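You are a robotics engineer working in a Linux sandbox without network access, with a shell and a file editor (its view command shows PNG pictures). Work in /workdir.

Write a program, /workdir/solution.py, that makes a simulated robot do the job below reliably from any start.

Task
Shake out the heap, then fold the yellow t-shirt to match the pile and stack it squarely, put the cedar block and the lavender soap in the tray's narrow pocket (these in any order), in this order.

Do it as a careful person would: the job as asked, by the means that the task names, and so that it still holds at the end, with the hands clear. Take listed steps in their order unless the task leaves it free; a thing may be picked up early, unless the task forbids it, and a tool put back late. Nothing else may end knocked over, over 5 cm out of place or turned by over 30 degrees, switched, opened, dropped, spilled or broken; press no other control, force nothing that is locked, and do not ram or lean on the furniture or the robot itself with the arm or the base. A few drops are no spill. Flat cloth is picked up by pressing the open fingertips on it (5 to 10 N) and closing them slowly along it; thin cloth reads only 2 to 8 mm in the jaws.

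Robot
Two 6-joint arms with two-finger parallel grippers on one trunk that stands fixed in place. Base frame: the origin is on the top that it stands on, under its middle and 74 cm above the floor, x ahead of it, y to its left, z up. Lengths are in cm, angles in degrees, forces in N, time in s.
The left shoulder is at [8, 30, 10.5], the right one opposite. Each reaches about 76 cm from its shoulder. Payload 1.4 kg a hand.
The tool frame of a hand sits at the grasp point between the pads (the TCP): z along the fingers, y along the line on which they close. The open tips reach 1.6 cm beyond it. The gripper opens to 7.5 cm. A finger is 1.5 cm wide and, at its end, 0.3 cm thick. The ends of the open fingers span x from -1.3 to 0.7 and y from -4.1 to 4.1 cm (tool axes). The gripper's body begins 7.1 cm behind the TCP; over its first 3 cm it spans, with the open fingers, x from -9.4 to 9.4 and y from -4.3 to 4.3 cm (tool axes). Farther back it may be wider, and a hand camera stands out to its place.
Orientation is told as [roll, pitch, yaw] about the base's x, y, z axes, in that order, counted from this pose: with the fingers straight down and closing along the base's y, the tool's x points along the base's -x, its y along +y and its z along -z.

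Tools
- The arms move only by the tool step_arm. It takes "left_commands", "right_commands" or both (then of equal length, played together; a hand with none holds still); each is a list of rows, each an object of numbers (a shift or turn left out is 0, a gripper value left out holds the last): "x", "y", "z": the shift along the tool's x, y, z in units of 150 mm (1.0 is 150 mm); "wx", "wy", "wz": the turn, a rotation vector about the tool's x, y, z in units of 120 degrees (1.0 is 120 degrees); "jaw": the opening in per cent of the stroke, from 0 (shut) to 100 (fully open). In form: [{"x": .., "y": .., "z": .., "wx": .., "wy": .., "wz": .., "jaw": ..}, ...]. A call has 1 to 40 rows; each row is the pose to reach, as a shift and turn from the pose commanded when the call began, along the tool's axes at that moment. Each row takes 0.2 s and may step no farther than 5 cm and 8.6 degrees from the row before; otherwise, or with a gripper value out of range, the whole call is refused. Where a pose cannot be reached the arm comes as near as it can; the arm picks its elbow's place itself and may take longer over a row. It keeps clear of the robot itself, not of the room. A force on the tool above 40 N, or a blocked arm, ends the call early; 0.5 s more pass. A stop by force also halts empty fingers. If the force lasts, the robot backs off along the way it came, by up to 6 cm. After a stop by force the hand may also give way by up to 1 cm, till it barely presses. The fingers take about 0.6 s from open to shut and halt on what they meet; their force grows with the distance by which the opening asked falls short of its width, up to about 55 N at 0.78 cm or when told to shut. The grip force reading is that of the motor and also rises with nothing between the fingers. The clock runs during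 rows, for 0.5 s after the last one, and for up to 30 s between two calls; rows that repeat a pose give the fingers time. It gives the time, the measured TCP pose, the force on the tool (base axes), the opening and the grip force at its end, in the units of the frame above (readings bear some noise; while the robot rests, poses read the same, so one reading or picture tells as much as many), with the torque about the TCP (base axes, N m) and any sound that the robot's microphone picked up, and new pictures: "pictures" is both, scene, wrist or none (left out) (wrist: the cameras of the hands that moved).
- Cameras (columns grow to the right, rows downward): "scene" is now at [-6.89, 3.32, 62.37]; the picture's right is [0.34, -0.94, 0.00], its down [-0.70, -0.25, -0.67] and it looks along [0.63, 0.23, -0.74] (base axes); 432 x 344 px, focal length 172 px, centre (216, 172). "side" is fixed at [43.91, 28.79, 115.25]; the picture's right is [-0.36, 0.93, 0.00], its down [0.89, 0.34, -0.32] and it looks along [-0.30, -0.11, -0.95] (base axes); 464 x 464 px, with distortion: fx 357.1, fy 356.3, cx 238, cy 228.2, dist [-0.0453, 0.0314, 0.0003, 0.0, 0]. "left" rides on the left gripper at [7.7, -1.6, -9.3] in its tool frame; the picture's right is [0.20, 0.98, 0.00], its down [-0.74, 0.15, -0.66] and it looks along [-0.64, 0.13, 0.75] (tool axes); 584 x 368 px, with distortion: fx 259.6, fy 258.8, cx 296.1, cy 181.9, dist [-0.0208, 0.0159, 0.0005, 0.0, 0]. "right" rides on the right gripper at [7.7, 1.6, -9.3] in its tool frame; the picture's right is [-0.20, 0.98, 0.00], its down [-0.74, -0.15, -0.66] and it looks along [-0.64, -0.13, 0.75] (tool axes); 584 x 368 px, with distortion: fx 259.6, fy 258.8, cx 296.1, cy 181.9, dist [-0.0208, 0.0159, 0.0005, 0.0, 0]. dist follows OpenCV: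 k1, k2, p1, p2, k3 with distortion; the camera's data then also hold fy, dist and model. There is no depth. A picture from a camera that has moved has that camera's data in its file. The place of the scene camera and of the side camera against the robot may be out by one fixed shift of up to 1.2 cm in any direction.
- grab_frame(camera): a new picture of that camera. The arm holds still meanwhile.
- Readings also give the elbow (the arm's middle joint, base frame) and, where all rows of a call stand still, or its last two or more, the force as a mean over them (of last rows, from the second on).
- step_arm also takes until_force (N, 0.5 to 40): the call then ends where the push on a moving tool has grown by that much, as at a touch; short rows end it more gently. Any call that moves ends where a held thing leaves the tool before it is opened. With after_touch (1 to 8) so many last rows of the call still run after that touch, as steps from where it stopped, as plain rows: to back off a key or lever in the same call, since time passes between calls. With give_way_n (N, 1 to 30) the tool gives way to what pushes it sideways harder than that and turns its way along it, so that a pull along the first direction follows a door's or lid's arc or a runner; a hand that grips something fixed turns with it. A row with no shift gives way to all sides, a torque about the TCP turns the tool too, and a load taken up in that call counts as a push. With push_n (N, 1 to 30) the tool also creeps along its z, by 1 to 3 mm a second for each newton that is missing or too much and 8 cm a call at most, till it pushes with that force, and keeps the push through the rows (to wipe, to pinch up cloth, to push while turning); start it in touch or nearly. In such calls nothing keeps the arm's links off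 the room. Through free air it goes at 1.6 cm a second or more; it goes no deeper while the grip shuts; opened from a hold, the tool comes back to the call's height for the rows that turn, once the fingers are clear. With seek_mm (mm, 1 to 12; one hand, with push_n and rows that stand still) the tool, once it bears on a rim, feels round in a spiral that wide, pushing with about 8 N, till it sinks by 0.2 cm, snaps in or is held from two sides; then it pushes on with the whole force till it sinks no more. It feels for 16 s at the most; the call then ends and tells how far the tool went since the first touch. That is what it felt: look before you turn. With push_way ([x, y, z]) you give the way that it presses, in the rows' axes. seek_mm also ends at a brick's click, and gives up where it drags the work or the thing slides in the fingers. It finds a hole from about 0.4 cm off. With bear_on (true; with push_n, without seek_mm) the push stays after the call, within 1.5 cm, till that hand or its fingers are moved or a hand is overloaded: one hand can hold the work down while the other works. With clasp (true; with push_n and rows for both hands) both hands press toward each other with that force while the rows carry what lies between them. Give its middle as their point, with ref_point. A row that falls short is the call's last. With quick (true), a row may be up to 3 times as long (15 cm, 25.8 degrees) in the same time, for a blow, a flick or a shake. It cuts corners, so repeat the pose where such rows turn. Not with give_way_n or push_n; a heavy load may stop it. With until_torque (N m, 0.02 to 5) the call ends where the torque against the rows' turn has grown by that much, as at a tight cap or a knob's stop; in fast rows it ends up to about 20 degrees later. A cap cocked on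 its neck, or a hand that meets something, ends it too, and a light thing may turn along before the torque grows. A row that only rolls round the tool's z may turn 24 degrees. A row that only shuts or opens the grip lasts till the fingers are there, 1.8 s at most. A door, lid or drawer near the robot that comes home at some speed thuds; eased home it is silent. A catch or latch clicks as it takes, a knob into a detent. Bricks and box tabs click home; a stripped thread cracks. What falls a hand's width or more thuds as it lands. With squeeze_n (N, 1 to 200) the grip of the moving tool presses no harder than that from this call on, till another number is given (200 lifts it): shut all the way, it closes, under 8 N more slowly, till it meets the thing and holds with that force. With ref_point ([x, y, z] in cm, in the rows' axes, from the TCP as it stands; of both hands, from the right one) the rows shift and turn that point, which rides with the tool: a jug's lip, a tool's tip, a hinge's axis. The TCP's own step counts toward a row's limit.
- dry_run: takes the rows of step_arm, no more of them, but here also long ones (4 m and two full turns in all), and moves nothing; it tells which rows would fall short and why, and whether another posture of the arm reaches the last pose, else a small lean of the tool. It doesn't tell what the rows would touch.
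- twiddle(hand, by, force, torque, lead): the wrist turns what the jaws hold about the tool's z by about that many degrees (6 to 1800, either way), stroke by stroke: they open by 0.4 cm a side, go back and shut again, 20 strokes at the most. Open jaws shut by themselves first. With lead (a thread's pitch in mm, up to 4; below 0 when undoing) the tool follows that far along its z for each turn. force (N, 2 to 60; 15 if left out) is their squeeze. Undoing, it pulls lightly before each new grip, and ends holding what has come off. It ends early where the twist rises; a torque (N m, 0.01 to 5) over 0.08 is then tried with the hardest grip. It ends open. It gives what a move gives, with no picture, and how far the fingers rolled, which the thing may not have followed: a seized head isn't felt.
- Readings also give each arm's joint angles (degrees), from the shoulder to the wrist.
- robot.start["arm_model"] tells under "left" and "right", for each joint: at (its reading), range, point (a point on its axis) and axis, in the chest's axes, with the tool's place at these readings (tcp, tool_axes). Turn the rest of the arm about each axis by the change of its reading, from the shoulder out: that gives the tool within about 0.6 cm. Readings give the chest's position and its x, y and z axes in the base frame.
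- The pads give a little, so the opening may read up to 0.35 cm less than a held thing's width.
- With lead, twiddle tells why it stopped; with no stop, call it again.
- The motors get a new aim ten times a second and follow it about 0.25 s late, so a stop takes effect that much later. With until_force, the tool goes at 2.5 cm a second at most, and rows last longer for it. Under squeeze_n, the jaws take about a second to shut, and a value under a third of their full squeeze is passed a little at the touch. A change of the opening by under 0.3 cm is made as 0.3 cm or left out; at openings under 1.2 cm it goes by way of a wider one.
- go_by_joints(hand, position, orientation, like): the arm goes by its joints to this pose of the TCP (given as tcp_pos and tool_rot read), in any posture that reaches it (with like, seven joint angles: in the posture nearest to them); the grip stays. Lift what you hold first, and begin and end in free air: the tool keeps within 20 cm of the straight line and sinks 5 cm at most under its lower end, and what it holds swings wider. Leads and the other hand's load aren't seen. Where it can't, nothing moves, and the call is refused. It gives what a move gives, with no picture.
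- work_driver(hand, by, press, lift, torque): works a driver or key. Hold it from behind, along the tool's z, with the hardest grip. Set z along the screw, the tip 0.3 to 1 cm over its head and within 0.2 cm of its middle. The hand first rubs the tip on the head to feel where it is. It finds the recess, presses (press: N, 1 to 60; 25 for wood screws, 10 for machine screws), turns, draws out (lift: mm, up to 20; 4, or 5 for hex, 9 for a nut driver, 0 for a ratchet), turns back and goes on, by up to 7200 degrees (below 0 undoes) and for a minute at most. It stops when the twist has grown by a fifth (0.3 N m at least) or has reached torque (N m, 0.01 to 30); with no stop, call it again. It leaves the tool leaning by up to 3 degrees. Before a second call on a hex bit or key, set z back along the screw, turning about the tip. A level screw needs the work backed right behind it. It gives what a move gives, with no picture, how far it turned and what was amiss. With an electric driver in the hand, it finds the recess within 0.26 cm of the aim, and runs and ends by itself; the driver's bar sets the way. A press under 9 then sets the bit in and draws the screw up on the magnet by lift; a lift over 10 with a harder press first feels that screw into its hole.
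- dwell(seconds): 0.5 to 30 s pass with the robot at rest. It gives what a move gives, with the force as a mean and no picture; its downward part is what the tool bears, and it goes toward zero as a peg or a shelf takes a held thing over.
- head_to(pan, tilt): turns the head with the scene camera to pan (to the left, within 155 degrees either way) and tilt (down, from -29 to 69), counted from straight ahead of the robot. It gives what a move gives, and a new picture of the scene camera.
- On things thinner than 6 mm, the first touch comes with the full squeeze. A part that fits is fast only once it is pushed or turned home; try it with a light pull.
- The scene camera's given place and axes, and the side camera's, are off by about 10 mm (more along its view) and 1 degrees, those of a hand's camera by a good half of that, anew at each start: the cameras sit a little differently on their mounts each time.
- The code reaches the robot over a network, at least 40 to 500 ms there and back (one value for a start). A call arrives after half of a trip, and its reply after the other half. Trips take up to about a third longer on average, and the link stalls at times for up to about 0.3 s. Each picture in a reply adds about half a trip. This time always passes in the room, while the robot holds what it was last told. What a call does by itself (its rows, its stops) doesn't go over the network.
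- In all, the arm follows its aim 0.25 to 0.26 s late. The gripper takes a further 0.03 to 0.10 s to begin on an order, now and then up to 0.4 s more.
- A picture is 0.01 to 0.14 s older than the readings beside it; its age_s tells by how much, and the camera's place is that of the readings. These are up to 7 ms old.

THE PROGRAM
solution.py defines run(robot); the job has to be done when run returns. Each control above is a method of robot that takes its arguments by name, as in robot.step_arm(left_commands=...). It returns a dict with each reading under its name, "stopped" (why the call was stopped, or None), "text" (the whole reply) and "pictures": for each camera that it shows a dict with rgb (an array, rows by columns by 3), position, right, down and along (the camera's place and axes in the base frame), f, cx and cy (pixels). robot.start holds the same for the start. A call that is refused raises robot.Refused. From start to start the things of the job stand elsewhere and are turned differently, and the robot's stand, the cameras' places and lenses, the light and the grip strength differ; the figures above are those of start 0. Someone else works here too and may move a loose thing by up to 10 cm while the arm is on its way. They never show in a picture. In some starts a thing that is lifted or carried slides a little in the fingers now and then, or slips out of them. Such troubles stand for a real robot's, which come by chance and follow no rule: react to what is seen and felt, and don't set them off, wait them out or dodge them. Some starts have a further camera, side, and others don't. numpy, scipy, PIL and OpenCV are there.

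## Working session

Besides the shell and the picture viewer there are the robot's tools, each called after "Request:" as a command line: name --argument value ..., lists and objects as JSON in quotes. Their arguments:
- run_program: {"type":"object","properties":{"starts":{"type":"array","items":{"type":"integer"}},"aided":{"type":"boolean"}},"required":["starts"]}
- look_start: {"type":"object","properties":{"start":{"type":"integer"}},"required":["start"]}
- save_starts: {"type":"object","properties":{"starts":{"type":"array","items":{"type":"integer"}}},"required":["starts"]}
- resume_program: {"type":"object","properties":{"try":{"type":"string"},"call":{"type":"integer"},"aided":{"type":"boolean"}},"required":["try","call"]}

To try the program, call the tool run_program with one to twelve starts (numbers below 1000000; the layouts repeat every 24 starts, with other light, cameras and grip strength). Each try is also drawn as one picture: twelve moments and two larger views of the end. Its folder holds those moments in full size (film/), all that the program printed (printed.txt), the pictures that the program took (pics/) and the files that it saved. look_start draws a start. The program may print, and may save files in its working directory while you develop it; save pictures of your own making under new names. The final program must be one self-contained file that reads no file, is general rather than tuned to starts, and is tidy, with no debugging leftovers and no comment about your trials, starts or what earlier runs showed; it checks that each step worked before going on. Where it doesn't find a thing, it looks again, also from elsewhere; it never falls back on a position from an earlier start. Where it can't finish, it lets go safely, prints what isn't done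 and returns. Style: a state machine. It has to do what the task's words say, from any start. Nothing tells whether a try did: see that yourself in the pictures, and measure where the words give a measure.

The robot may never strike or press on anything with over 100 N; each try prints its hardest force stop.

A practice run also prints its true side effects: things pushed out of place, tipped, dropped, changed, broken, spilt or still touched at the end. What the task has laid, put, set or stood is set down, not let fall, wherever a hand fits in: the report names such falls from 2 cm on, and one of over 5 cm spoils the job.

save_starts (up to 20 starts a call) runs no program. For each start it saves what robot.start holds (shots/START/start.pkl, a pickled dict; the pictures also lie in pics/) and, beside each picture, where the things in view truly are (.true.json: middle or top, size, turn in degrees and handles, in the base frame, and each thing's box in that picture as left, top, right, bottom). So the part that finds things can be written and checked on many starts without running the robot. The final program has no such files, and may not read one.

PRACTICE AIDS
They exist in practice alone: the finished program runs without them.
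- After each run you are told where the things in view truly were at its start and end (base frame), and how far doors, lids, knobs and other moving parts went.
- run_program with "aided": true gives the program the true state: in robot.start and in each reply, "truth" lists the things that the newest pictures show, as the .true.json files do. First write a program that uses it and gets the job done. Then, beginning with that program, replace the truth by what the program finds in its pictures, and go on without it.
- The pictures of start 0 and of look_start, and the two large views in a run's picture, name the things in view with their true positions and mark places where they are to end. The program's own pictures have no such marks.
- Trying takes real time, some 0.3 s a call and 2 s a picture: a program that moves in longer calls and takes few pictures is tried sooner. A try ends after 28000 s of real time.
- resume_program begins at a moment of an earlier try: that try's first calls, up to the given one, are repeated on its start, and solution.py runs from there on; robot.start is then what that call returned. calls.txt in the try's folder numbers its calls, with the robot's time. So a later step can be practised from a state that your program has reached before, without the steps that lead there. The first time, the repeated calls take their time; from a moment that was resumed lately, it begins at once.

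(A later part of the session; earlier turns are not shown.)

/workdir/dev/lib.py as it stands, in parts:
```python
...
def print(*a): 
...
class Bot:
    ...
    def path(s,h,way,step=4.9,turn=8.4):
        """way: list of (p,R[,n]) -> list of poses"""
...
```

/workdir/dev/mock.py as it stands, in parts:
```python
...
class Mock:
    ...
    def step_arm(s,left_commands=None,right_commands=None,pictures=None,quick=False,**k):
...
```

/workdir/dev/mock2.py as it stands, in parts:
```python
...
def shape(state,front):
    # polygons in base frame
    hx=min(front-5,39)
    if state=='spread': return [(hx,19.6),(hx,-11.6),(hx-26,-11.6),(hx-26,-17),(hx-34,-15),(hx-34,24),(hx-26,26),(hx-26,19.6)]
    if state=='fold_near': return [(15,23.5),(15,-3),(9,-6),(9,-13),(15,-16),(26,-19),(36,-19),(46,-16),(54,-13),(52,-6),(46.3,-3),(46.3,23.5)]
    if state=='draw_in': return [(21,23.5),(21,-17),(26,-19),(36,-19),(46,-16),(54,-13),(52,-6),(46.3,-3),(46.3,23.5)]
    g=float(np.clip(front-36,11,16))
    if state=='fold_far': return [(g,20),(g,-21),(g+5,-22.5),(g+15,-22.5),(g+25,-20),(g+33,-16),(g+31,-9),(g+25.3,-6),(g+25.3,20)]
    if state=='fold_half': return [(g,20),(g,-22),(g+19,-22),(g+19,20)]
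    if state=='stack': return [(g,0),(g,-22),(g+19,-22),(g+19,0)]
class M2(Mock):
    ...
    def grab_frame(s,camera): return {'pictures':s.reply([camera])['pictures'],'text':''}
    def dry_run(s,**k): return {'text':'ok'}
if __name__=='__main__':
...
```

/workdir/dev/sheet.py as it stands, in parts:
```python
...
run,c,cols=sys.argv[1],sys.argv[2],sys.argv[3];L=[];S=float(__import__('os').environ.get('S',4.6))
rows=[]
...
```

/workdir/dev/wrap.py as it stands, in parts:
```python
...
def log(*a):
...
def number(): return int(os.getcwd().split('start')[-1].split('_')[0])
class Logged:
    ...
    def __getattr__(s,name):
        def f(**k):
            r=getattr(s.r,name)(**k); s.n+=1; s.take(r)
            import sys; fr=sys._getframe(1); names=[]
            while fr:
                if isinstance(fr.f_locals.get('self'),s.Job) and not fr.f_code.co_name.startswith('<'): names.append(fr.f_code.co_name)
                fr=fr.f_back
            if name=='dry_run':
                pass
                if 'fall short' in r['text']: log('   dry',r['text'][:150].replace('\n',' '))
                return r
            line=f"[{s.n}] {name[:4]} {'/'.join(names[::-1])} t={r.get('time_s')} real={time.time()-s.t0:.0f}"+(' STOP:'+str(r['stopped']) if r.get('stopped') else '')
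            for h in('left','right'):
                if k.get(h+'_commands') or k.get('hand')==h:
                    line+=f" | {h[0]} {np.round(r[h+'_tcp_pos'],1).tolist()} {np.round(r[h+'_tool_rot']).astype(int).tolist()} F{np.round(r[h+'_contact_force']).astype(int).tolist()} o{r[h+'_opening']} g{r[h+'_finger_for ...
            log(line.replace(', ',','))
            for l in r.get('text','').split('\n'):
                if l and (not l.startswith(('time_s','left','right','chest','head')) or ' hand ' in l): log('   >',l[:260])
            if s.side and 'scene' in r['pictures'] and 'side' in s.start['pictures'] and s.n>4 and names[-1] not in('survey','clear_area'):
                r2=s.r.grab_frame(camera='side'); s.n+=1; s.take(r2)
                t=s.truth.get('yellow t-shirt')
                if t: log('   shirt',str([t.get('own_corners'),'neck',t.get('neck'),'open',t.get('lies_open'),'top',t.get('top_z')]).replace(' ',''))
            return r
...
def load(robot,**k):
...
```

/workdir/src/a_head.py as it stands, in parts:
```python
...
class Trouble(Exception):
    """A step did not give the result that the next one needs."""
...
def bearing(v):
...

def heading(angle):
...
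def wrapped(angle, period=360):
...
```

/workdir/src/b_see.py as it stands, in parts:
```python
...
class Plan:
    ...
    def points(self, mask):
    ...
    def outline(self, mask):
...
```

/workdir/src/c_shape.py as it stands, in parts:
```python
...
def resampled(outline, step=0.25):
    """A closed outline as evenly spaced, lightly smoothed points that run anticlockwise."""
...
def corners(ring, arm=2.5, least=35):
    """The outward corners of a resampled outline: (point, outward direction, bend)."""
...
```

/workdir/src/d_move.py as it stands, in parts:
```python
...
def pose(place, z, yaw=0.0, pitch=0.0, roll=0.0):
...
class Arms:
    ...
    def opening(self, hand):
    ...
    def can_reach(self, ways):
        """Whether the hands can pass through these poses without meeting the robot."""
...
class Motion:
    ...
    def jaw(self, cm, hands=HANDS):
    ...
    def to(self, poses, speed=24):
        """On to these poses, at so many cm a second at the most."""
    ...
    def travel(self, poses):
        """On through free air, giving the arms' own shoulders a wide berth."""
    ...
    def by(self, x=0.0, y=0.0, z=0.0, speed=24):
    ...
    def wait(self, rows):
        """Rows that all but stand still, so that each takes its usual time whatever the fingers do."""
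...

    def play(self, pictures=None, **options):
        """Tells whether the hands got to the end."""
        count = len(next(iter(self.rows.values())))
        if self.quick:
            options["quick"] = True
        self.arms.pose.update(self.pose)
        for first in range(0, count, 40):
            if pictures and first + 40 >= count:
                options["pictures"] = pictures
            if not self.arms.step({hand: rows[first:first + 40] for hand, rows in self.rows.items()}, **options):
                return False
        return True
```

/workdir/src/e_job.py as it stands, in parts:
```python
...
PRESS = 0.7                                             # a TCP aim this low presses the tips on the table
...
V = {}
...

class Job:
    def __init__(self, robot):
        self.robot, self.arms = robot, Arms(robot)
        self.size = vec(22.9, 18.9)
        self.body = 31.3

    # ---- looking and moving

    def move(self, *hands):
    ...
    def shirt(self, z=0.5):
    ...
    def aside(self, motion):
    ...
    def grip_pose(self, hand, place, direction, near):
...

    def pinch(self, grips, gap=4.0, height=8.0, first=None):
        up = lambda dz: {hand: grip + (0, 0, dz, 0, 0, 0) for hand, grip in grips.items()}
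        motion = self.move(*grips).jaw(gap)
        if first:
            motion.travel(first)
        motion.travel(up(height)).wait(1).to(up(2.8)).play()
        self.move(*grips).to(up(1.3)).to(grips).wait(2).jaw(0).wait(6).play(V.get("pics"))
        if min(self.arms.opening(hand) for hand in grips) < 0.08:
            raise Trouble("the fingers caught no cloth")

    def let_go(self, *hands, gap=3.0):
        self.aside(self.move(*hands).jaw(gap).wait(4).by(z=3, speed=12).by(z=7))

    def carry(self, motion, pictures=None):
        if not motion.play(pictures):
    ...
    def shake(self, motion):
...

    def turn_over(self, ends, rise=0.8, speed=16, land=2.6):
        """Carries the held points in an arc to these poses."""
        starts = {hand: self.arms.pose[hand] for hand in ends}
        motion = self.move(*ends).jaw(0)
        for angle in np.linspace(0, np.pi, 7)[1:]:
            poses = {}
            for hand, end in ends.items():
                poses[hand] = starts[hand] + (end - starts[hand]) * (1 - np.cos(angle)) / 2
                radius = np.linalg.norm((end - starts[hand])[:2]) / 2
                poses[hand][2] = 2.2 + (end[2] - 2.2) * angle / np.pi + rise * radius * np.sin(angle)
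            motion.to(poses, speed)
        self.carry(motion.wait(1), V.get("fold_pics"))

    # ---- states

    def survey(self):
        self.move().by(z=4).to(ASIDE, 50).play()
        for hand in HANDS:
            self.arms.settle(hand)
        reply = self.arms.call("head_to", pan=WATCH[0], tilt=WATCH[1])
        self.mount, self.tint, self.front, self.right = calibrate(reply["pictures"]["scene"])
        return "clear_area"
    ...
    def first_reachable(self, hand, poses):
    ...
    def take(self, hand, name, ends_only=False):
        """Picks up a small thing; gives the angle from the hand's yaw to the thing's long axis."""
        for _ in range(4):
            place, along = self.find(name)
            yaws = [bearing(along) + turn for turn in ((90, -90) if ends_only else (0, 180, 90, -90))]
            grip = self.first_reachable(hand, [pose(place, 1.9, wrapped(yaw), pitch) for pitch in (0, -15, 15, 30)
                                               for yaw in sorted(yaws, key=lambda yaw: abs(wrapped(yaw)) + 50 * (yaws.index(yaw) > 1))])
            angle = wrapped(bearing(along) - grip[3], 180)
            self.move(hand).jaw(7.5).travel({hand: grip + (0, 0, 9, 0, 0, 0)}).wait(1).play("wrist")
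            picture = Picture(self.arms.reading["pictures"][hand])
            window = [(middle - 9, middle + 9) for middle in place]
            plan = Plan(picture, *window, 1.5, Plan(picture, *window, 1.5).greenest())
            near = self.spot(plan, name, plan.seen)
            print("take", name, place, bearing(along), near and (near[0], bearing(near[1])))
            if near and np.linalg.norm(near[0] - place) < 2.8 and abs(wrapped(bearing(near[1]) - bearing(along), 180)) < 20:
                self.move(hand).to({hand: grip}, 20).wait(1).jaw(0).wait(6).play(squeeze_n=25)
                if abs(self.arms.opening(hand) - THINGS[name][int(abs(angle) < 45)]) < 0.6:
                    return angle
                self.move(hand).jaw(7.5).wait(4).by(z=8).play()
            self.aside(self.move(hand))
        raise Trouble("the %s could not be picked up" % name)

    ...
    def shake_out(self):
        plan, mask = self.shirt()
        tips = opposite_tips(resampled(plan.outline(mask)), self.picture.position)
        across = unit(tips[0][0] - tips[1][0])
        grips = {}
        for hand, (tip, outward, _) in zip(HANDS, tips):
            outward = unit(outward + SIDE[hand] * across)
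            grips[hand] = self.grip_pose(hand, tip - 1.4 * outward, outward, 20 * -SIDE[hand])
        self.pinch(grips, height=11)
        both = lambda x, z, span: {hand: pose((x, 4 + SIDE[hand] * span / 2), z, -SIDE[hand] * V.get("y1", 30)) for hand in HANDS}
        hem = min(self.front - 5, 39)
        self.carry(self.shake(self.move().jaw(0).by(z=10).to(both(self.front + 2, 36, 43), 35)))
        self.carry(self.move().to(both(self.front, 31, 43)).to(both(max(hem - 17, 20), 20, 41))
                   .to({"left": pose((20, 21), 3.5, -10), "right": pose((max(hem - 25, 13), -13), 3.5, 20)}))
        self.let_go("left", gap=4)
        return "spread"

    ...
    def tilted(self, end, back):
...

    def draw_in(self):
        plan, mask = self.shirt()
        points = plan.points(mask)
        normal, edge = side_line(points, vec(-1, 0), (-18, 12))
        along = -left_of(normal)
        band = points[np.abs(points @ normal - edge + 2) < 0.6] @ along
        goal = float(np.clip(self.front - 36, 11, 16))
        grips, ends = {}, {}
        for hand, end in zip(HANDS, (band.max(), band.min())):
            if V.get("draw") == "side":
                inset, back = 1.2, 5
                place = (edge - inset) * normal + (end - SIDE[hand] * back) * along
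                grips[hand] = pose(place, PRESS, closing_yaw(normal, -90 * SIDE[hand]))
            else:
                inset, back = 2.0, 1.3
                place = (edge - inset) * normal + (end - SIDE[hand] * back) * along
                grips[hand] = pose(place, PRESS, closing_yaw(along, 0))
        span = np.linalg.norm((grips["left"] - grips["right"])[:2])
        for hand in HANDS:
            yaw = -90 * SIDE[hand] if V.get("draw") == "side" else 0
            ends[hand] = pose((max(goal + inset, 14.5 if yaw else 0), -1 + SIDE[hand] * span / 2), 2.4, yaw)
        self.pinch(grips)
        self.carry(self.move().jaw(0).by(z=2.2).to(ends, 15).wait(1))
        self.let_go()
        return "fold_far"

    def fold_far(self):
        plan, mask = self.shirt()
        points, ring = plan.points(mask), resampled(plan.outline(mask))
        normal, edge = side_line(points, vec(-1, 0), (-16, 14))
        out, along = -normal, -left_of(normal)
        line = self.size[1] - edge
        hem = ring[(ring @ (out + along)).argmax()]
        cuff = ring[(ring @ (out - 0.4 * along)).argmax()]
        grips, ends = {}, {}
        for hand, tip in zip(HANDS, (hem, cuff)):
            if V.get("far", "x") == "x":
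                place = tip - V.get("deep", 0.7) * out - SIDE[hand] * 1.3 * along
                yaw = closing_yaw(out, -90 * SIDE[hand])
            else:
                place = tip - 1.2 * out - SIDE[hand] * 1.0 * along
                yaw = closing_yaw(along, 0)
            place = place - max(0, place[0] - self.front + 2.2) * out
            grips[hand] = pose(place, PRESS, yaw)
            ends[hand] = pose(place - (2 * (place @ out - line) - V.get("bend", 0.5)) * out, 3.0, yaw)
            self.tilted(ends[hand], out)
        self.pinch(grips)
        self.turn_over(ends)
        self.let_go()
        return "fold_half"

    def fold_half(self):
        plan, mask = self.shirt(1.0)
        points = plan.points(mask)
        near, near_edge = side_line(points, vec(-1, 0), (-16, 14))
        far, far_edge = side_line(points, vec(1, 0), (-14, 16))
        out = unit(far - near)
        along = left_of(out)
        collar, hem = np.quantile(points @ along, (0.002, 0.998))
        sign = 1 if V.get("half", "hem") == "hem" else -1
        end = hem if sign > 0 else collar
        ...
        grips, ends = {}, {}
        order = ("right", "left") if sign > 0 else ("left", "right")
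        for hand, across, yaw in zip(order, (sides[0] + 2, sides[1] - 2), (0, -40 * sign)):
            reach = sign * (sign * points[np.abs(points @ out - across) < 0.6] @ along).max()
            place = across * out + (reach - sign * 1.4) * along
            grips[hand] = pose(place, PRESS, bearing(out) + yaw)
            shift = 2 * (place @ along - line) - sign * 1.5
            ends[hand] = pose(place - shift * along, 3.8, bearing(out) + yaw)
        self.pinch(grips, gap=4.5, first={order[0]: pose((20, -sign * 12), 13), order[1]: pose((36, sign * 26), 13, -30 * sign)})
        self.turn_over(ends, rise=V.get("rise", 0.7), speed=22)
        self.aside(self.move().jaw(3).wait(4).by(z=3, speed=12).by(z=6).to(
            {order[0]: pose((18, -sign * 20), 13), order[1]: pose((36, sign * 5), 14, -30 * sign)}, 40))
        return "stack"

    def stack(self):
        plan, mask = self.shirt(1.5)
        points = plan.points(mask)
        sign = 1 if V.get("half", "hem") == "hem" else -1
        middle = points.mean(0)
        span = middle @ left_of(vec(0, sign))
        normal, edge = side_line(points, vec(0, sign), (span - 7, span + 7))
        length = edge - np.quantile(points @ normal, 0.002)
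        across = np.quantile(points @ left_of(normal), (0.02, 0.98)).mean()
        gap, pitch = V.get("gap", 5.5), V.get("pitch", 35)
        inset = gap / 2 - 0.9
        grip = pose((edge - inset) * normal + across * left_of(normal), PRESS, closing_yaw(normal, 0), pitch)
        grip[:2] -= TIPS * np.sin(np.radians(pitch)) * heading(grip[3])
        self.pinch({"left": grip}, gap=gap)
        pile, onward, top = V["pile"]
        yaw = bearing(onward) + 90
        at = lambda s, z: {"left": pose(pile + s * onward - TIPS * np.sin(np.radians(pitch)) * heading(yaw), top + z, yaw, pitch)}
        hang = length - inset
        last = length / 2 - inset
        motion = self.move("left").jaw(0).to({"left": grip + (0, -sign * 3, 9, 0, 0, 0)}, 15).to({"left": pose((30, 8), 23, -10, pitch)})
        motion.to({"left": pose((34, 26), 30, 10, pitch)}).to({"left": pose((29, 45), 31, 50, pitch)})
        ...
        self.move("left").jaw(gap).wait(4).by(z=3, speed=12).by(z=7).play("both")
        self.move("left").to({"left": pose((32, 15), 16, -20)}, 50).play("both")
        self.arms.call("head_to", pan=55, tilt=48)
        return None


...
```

View /workdir/out/a.png

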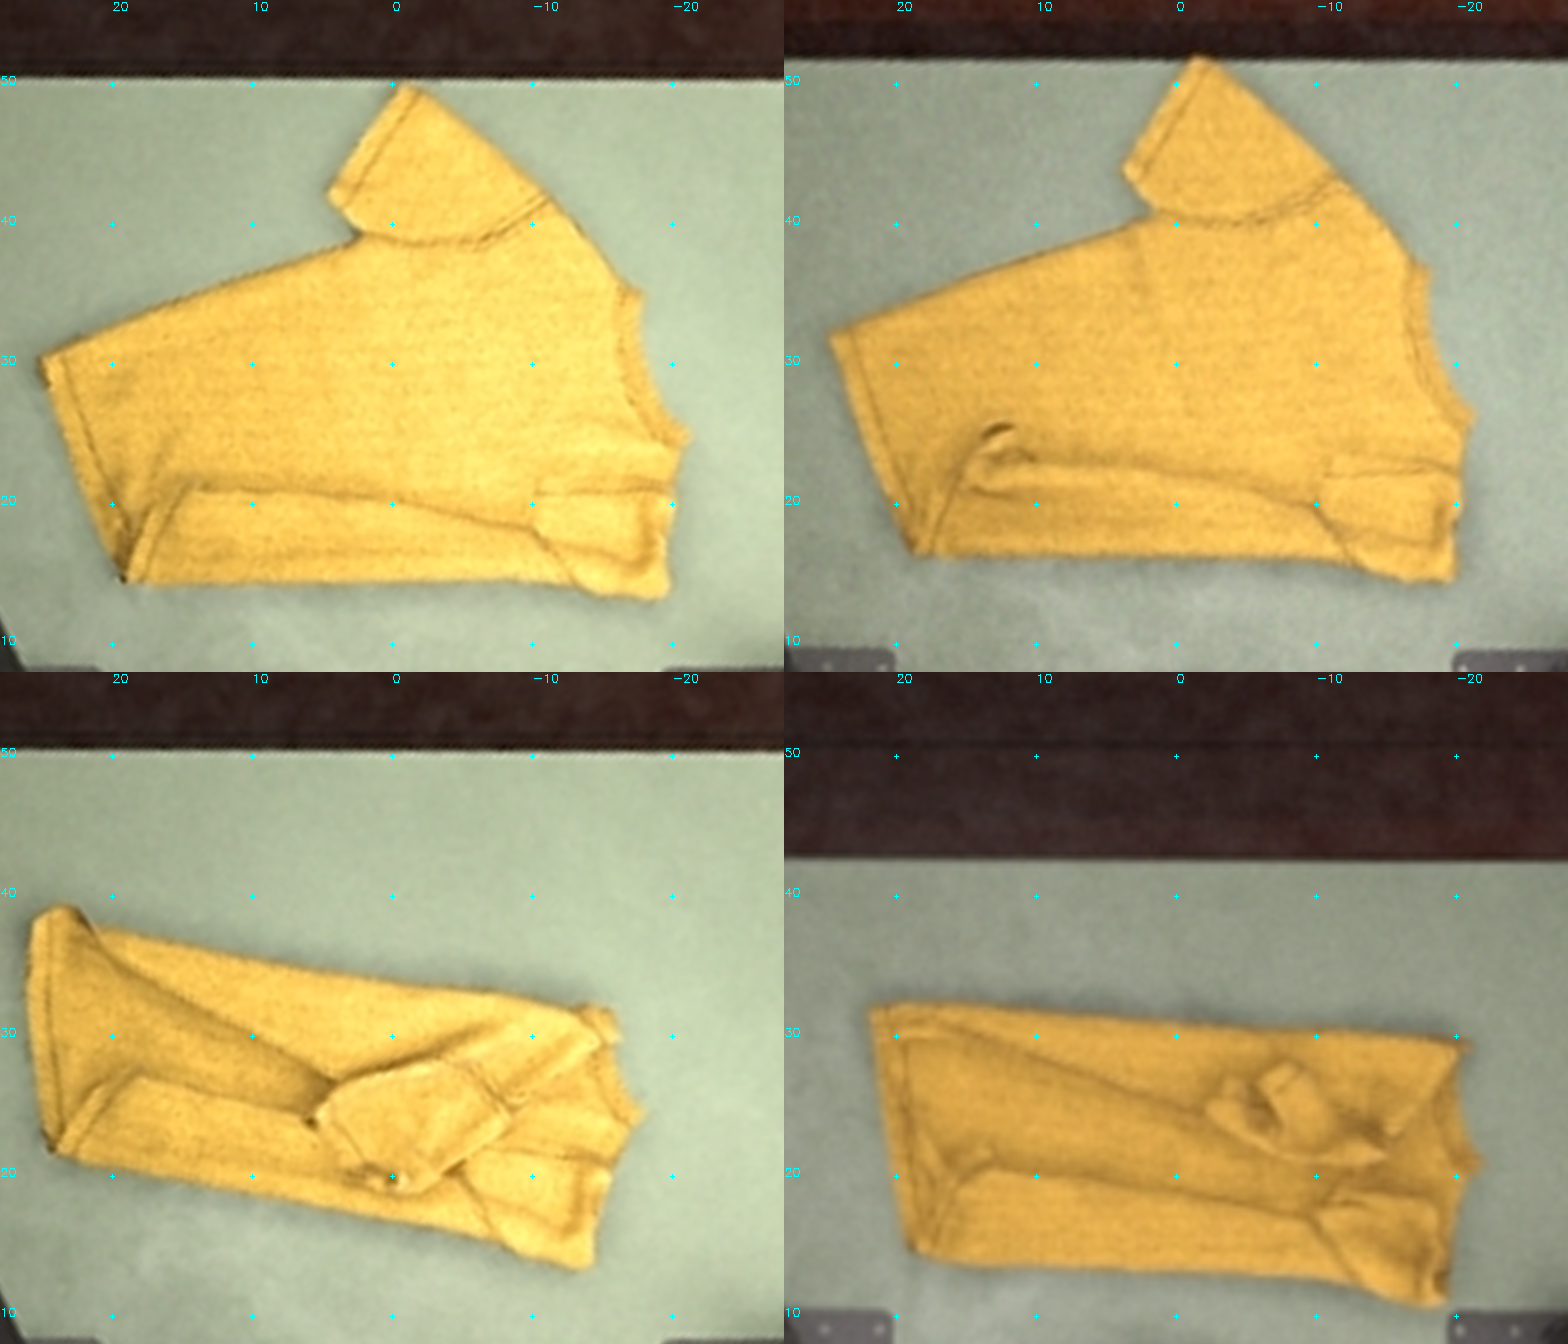

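```bash
cd /workdir
python3 - <<'E'
p='src/d_move.py'; s=open(p).read()
s=s.replace('''    def play(self''','''    def shut(self, rows):
        """Fingers that rub on cloth close slowly, and stay where they are when the call ends."""
        for hand, (place, axes) in self.jaw(0).last.items():
            self.rows[hand].append((place, axes, self.grip[hand]))
        return self.wait(rows)

    def play(self''')
open(p,'w').write(s)

p='src/e_job.py'; s=open(p).read()
a=s.index('    def pinch'); b=s.index('    def let_go')
s=s[:a]+'''    def pinch(self, grips, gap=4.0, height=8.0, first=None):
        up = lambda dz: {hand: grip + (0, 0, dz, 0, 0, 0) for hand, grip in grips.items()}
        motion = self.move(*grips).jaw(gap)
        if first:
            motion.travel(first)
        if not motion.travel(up(height)).wait(1).to(up(2.8)).to(up(1.3)).to(grips).wait(2).shut(round(V.get("rows", 3) * gap)).play():
            raise Trouble("the hands did not get to the shirt")
        weak = [hand for hand in grips if self.arms.reading[hand + "_finger_force"] < 30]
        if weak:
            self.move(*weak).jaw(V.get("again", 1.3)).wait(3).shut(6).play()
        if min(self.arms.opening(hand) for hand in grips) < 0.08:
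            raise Trouble("the fingers caught no cloth")

'''+s[b:]
a=s.index('    def turn_over'); b=s.index('    # ---- states')
s=s[:a]+'''    def follow(self, way, speed=16):
        motion = self.move(*way[0])
        for poses in way:
            motion.to(poses, speed)
        self.carry(motion.wait(1))

'''+s[b:]
s=s.replace('''class Job:''','''def leaning(upright, towards, angle):
    """The pose with the fingers pointing that far towards a direction."""
    return upright + angle * vec(0, 0, 0, 0, heading(upright[3]) @ towards, heading(upright[3] + 90) @ towards)


def arc(starts, ends, rise=0.8):
    """The way on which held points turn over a fold line to these poses."""
    way = []
    for angle in np.linspace(0, np.pi, 7)[1:]:
        way.append({hand: starts[hand] + (ends[hand] - starts[hand]) * (1 - np.cos(angle)) / 2 for hand in ends})
        for hand, end in ends.items():
            radius = np.linalg.norm((end - starts[hand])[:2]) / 2
            way[-1][hand][2] = 2.2 + (end[2] - 2.2) * angle / np.pi + rise * radius * np.sin(angle)
    return way


class Job:''')
s=s.replace('''for pitch in (0, -15, 15, 30)
                                               for yaw in sorted(yaws''','''for pitch in (0, -15, 15, 30)
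                                               for yaw in sorted(yaws''')
s=s.replace('''            grip = self.first_reachable(hand, [pose(place, 1.9, wrapped(yaw), pitch) for pitch in (0, -15, 15, 30)
                                               for yaw in sorted(yaws, key=lambda yaw: abs(wrapped(yaw)) + 50 * (yaws.index(yaw) > 1))])
''','''            yaws = sorted(yaws, key=lambda yaw: abs(wrapped(yaw)) + 50 * (yaws.index(yaw) > 1))
            grip = self.first_reachable(hand, [pose(place, 1.9, wrapped(yaw + off), pitch) for off in (0, 20, -20, 30, -30)
                                               for pitch in (0, -15, 15, 30) for yaw in yaws])
''')
a=s.index('        both = lambda x, z, span'); b=s.index('    def draw_in')
s=s[:a]+'''        both = lambda x, z, span: {hand: pose((x, 5 + SIDE[hand] * span / 2), z, -SIDE[hand] * 30) for hand in HANDS}
        hem = min(self.front - 5, 37)
        self.carry(self.shake(self.move().by(z=10).to(both(self.front + 2, 36, 44), 35)))
        self.carry(self.move().to(both(self.front, 27, 44)).to(both(hem - V.get("trail", 15), 26, 43))
                   .to({"left": pose((21, 23), 5, 0), "right": pose((max(hem - 22, 16), -17), 6, 10)}))
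        self.move().jaw(4, ["left"]).wait(4).by(z=3).to({"left": pose((22, 24), 15), "right": pose((19, -23), 8, 10)}).play()
        self.aside(self.move("left"))
        return "spread"

    def spread(self):
        plan, mask = self.shirt()
        ring = resampled(plan.outline(mask))
        corner, outward, _ = max(corners(ring), key=lambda c: c[0] @ heading(-30))
        turn, near, left_yaw = {"diag": (0, 45, 45), "y": (-45, 0, 55), "x": (45, -70, -10)}[V.get("hem", "diag")]
        grip = self.grip_pose("left", corner - 1.7 * outward, heading(bearing(outward) + turn), near)
        print("corner", corner, bearing(outward), grip)
        self.pinch({"left": grip}, first={"left": pose((34, 20), 14, grip[3] / 2)})
        right_yaw, lead, span = V.get("y2", 70), V.get("lead", 9), V.get("span", 30.5)
        both = lambda x, z, ahead, above: {"left": pose((x, span - 11.5), z, left_yaw), "right": pose((x - ahead, -11.5), z + above, right_yaw)}
        out = self.front + 4
        self.carry(self.shake(self.move().by(z=10).to(both(out, 28, 0, lead), 35)))
        self.carry(self.move().to(both(out, 8, 0, lead)).to(both(out - 8, 6, lead - 1, 2))
                   .to(both(23, 4, lead, 0)).to(both(18, 2.6, lead, 0)).wait(1), "scene")
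        return "fold_near"

    def fold_near(self):
        flap, starts, ends = (self.body - self.size[1]) / 2, dict(self.arms.pose), {}
        for hand, beyond in zip(HANDS, (-1.2, V.get("lead", 9) - 1.2)):
            end = pose(starts[hand][:2] + (2 * (flap + beyond) - V.get("bend", 0.5), 0), 2.7, starts[hand][3])
            ends[hand] = leaning(end, vec(-1, 0), V.get("tilt", 20))
        self.follow(arc(starts, ends))
        self.let_go()
        return "draw_in"

'''+s[b:]
s=s.replace("self.move().jaw(0).by(z=2.2)","self.move().by(z=2.2)").replace('self.move("left").jaw(0).to(','self.move("left").to(')
s=s.replace("-1 + SIDE[hand] * span / 2","V.get(\"mid\", -2) + SIDE[hand] * span / 2")
s=s.replace('''            ends[hand] = pose(place - (2 * (place @ out - line) - V.get("bend", 0.5)) * out, 3.0, yaw)
            self.tilted(ends[hand], out)
        self.pinch(grips)
        self.turn_over(ends)
''','''            end = pose(place - (2 * (place @ out - line) - V.get("bend", 0.5)) * out, 3.0, yaw)
            ends[hand] = leaning(end, out, V.get("tilt", 20))
        self.pinch(grips)
        self.follow(arc(grips, ends))
''')
a=s.index('        grips, ends = {}, {}\n        order'); b=s.index('    def stack')
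s=s[:a]+'''        order = ("right", "left") if sign > 0 else ("left", "right")
        first = {order[0]: pose((22, -sign * 14), 11), order[1]: pose((37, sign * 26), 12, -30 * sign)}
        plans = []
        for yaws in V.get("yaws", []) + [(n, f) for n in (45, 0, 90) for f in (-45, -90, 0)]:
            for lean in (30, 0):
                grips, ends = {}, {}
                for hand, side, inward, yaw in zip(order, sides, (1, -1), yaws):
                    across = side + inward * (2.0 if yaw == 0 else 1.4)
                    reach = sign * (sign * points[np.abs(points @ out - across - 0.5 * inward) < 0.6] @ along).max()
                    place = across * out + (reach - sign * (2.0 if abs(yaw) == 90 else 1.4)) * along
                    grips[hand] = pose(place, PRESS, bearing(out) + sign * yaw)
                    shift = 2 * (place @ along - line) - sign * 1.5
                    ends[hand] = pose(place - shift * along, 3.8, grips[hand][3] - sign * V.get("unyaw", 0) * yaw)
                way = arc(grips, ends, V.get("rise", 0.7))
                for poses, share in zip(way, (0.8, 1, 0.7, 0.3)):
                    poses[order[0]] = leaning(poses[order[0]], sign * along, lean * share)
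                lift = vec(0, 0, 5.5, 0, 0, 0)
                fits = self.arms.can_reach({hand: [first[hand], grips[hand] + lift, grips[hand]] + [poses[hand] for poses in way]
                                            + [ends[hand] + lift] for hand in HANDS})
                print("half", yaws, lean, fits, np.round(grips[order[0]][:2], 1), np.round(grips[order[1]][:2], 1))
                if fits:
                    plans.append((grips, way))
        if not plans:
            raise Trouble("the hands find no way to fold the shirt in half")
        grips, way = plans[0]
        self.pinch(grips, height=5.5, first=first)
        self.follow(way, 22)
        self.aside(self.move().jaw(3).wait(4).by(z=3, speed=12).by(z=3).to(
            {order[0]: pose((21, -sign * 23), 12), order[1]: pose((37, sign * 5), 14, -30 * sign)}, 40))
        return "stack"

'''+s[b:]
open(p,'w').write(s)
p='dev/wrap.py'; s=open(p).read()
s=s.replace("log('   dry',r['text'][:150].replace('\\n',' '))","log('   dry',' / '.join(l[:110] for l in r['text'].replace('hand would fall short','').replace('the arm would meet','').split('\\n') if 'row' in l))")
open(p,'w').write(s)
p='dev/mock2.py'; s=open(p).read()
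s=s.replace("hx=min(front-5,39)","hx=min(front-5,37)").replace("    def dry_run","    def step_arm(s,**k):\n        r=Mock.step_arm(s,**k); r['left_finger_force']=r['right_finger_force']=50; return r\n    def dry_run")
open(p,'w').write(s)
E
cat > solution.py <<'E'
import sys; sys.path.insert(0,'/workdir/dev')
from wrap import *
VAR=[{},{'y2':10,'far':'y','yaws':[(0,-45)]},{'hem':'y','rows':1,'yaws':[(90,-90)]},{'hem':'x','y2':10,'far':'y','half':'collar','rows':1,'again':0.15},
     {'span':29,'tilt':35,'unyaw':1},{'span':32,'tilt':0,'half':'collar','yaws':[(0,-45)]},
     {'hem':'y','y2':10,'gap':4.2,'draw':'side','mid':-5,'yaws':[(0,0)]},{'far':'y','mid':-4},{'hem':'x','mid':-4},{},{'y2':40,'yaws':[(0,-45)]},{'hem':'y','far':'y'}]
@safe
def run(robot):
    G,R=load(robot); V=G['V']; V.update(VAR[number()//24%12]); log(V)
    t=R.truth['folded t-shirt']; V['pile']=(np.array(t['centre'][:2]),G['heading'](t['yaw']-90),4.7)
    G['run'](R)
E
for s in 13 37 61 85 109 133 157; do python3 dev/mock2.py $s 2>&1 | cut -c1-150; grep -A12 Traceback /tmp/mock_start$s/log.txt; done; grep -v "shirt\|half (" /tmp/mock_start13/log.txt | cut -c1-170 | sed -n 8,30p
```

```text
mock time 119.2
mock time 118.6
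mock time 109.8
mock time 110.2
mock time 119.6
mock time 120.6
mock time 119.6
[9] step clear_area/put t=14.8 real=1 | r [26.0,-35.0,1.9] [0,0,0] F[0,0,0] o7.5 g50
[10] step clear_area/put/let_go/aside t=17.5 real=1 | r [24.0,-42.0,15.0] [0,0,0] F[0,0,0] o7.5 g50
[11] step clear_area t=18.4 real=1 | r [24.0,-42.0,15.0] [0,0,0] F[0,0,0] o7.5 g50
[14] step shake_out/pinch t=24.1 real=1 | l [23.0,7.5,0.7] [0,0,37] F[0,0,0] o0.5 g50 | r [38.9,-6.2,0.7] [0,0,45] F[0,0,0] o0.5 g50
[15] step shake_out/carry t=29.4 real=1 | l [54.0,27.0,36.0] [33,-48,-45] F[0,0,0] o0.5 g50 | r [54.0,-17.0,36.0] [-23,-56,42] F[0,0,0] o0.5 g50
[16] step shake_out/carry t=33.5 real=1 | l [21.0,23.0,5.0] [0,0,0] F[0,0,0] o0.5 g50 | r [16.0,-17.0,6.0] [0,0,10] F[0,0,0] o0.5 g50
[17] step shake_out t=35.6 real=1 | l [22.0,24.0,15.0] [0,0,0] F[0,0,0] o4.0 g50 | r [19.0,-23.0,8.0] [0,0,10] F[0,0,0] o0.5 g50
[18] step shake_out/aside t=37.1 real=1 | l [24.0,42.0,15.0] [0,0,0] F[0,0,0] o4.0 g50
corner [ 36.7233548  -11.62052027] -46.933372360632646 [ 35.56251257 -10.37856805   0.7         43.06662764   0.
   0.        ]
[21] step spread/pinch t=43.2 real=1 | l [35.6,-10.4,0.7] [0,0,43] F[0,0,0] o0.5 g50
[22] step spread/carry t=48.3 real=1 | l [56.0,19.0,28.0] [-36,-21,52] F[0,0,0] o0.5 g50 | r [56.0,-11.5,37.0] [-55,-35,88] F[0,0,0] o0.5 g50
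[23] step spread/carry t=52.8 real=1 | l [18.0,19.0,2.6] [0,0,45] F[0,0,0] o0.5 g50 | r [9.0,-11.5,2.6] [0,0,70] F[0,0,0] o0.5 g50
[25] step fold_near/follow/carry t=56.7 real=1 | l [27.5,19.0,2.7] [14,14,45] F[0,0,0] o0.5 g50 | r [36.5,-11.5,2.7] [19,7,70] F[0,0,0] o0.5 g50
[26] step fold_near/let_go/aside t=60.0 real=1 | l [24.0,42.0,15.0] [0,0,0] F[0,0,0] o3.0 g50 | r [24.0,-42.0,15.0] [0,0,0] F[0,0,0] o3.0 g50
[28] step draw_in/pinch t=65.5 real=1 | l [23.0,22.5,0.7] [0,0,0] F[0,0,0] o0.5 g50 | r [23.1,-16.7,0.7] [0,0,0] F[0,0,0] o0.5 g50
[29] step draw_in/carry t=67.2 real=1 | l [18.0,17.6,2.4] [0,0,0] F[0,0,0] o0.5 g50 | r [18.0,-21.6,2.4] [0,0,0] F[0,0,0] o0.5 g50
[30] step draw_in/let_go/aside t=70.5 real=1 | l [24.0,42.0,15.0] [0,0,0] F[0,0,0] o3.0 g50 | r [24.0,-42.0,15.0] [0,0,0] F[0,0,0] o3.0 g50
[32] step fold_far/pinch t=76.2 real=2 | l [40.8,18.6,0.7] [0,0,-89] F[0,0,0] o0.5 g50 | r [48.4,-14.7,0.7] [0,0,91] F[0,0,0] o0.5 g50
[33] step fold_far/follow/carry t=80.1 real=2 | l [28.8,18.4,3.0] [20,0,-89] F[0,0,0] o0.5 g50 | r [22.0,-15.1,3.0] [-20,0,91] F[0,0,0] o0.5 g50
[34] step fold_far/let_go/aside t=83.8 real=2 | l [24.0,42.0,15.0] [0,0,0] F[0,0,0] o3.0 g50 | r [24.0,-42.0,15.0] [0,0,0] F[0,0,0] o3.0 g50
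[54] step fold_half/pinch t=89.9 real=2 | l [33.3,18.6,0.7] [0,0,-44] F[0,0,0] o0.5 g50 | r [17.1,18.4,0.7] [3,-4,46] F[0,0,0] o0.5 g50
[55] step fold_half/follow/carry t=93.6 real=2 | l [33.8,-16.1,3.8] [-5,-18,-44] F[0,0,0] o0.5 g50 | r [17.5,-16.2,3.8] [0,0,46] F[0,0,0] o0.5 g50
```

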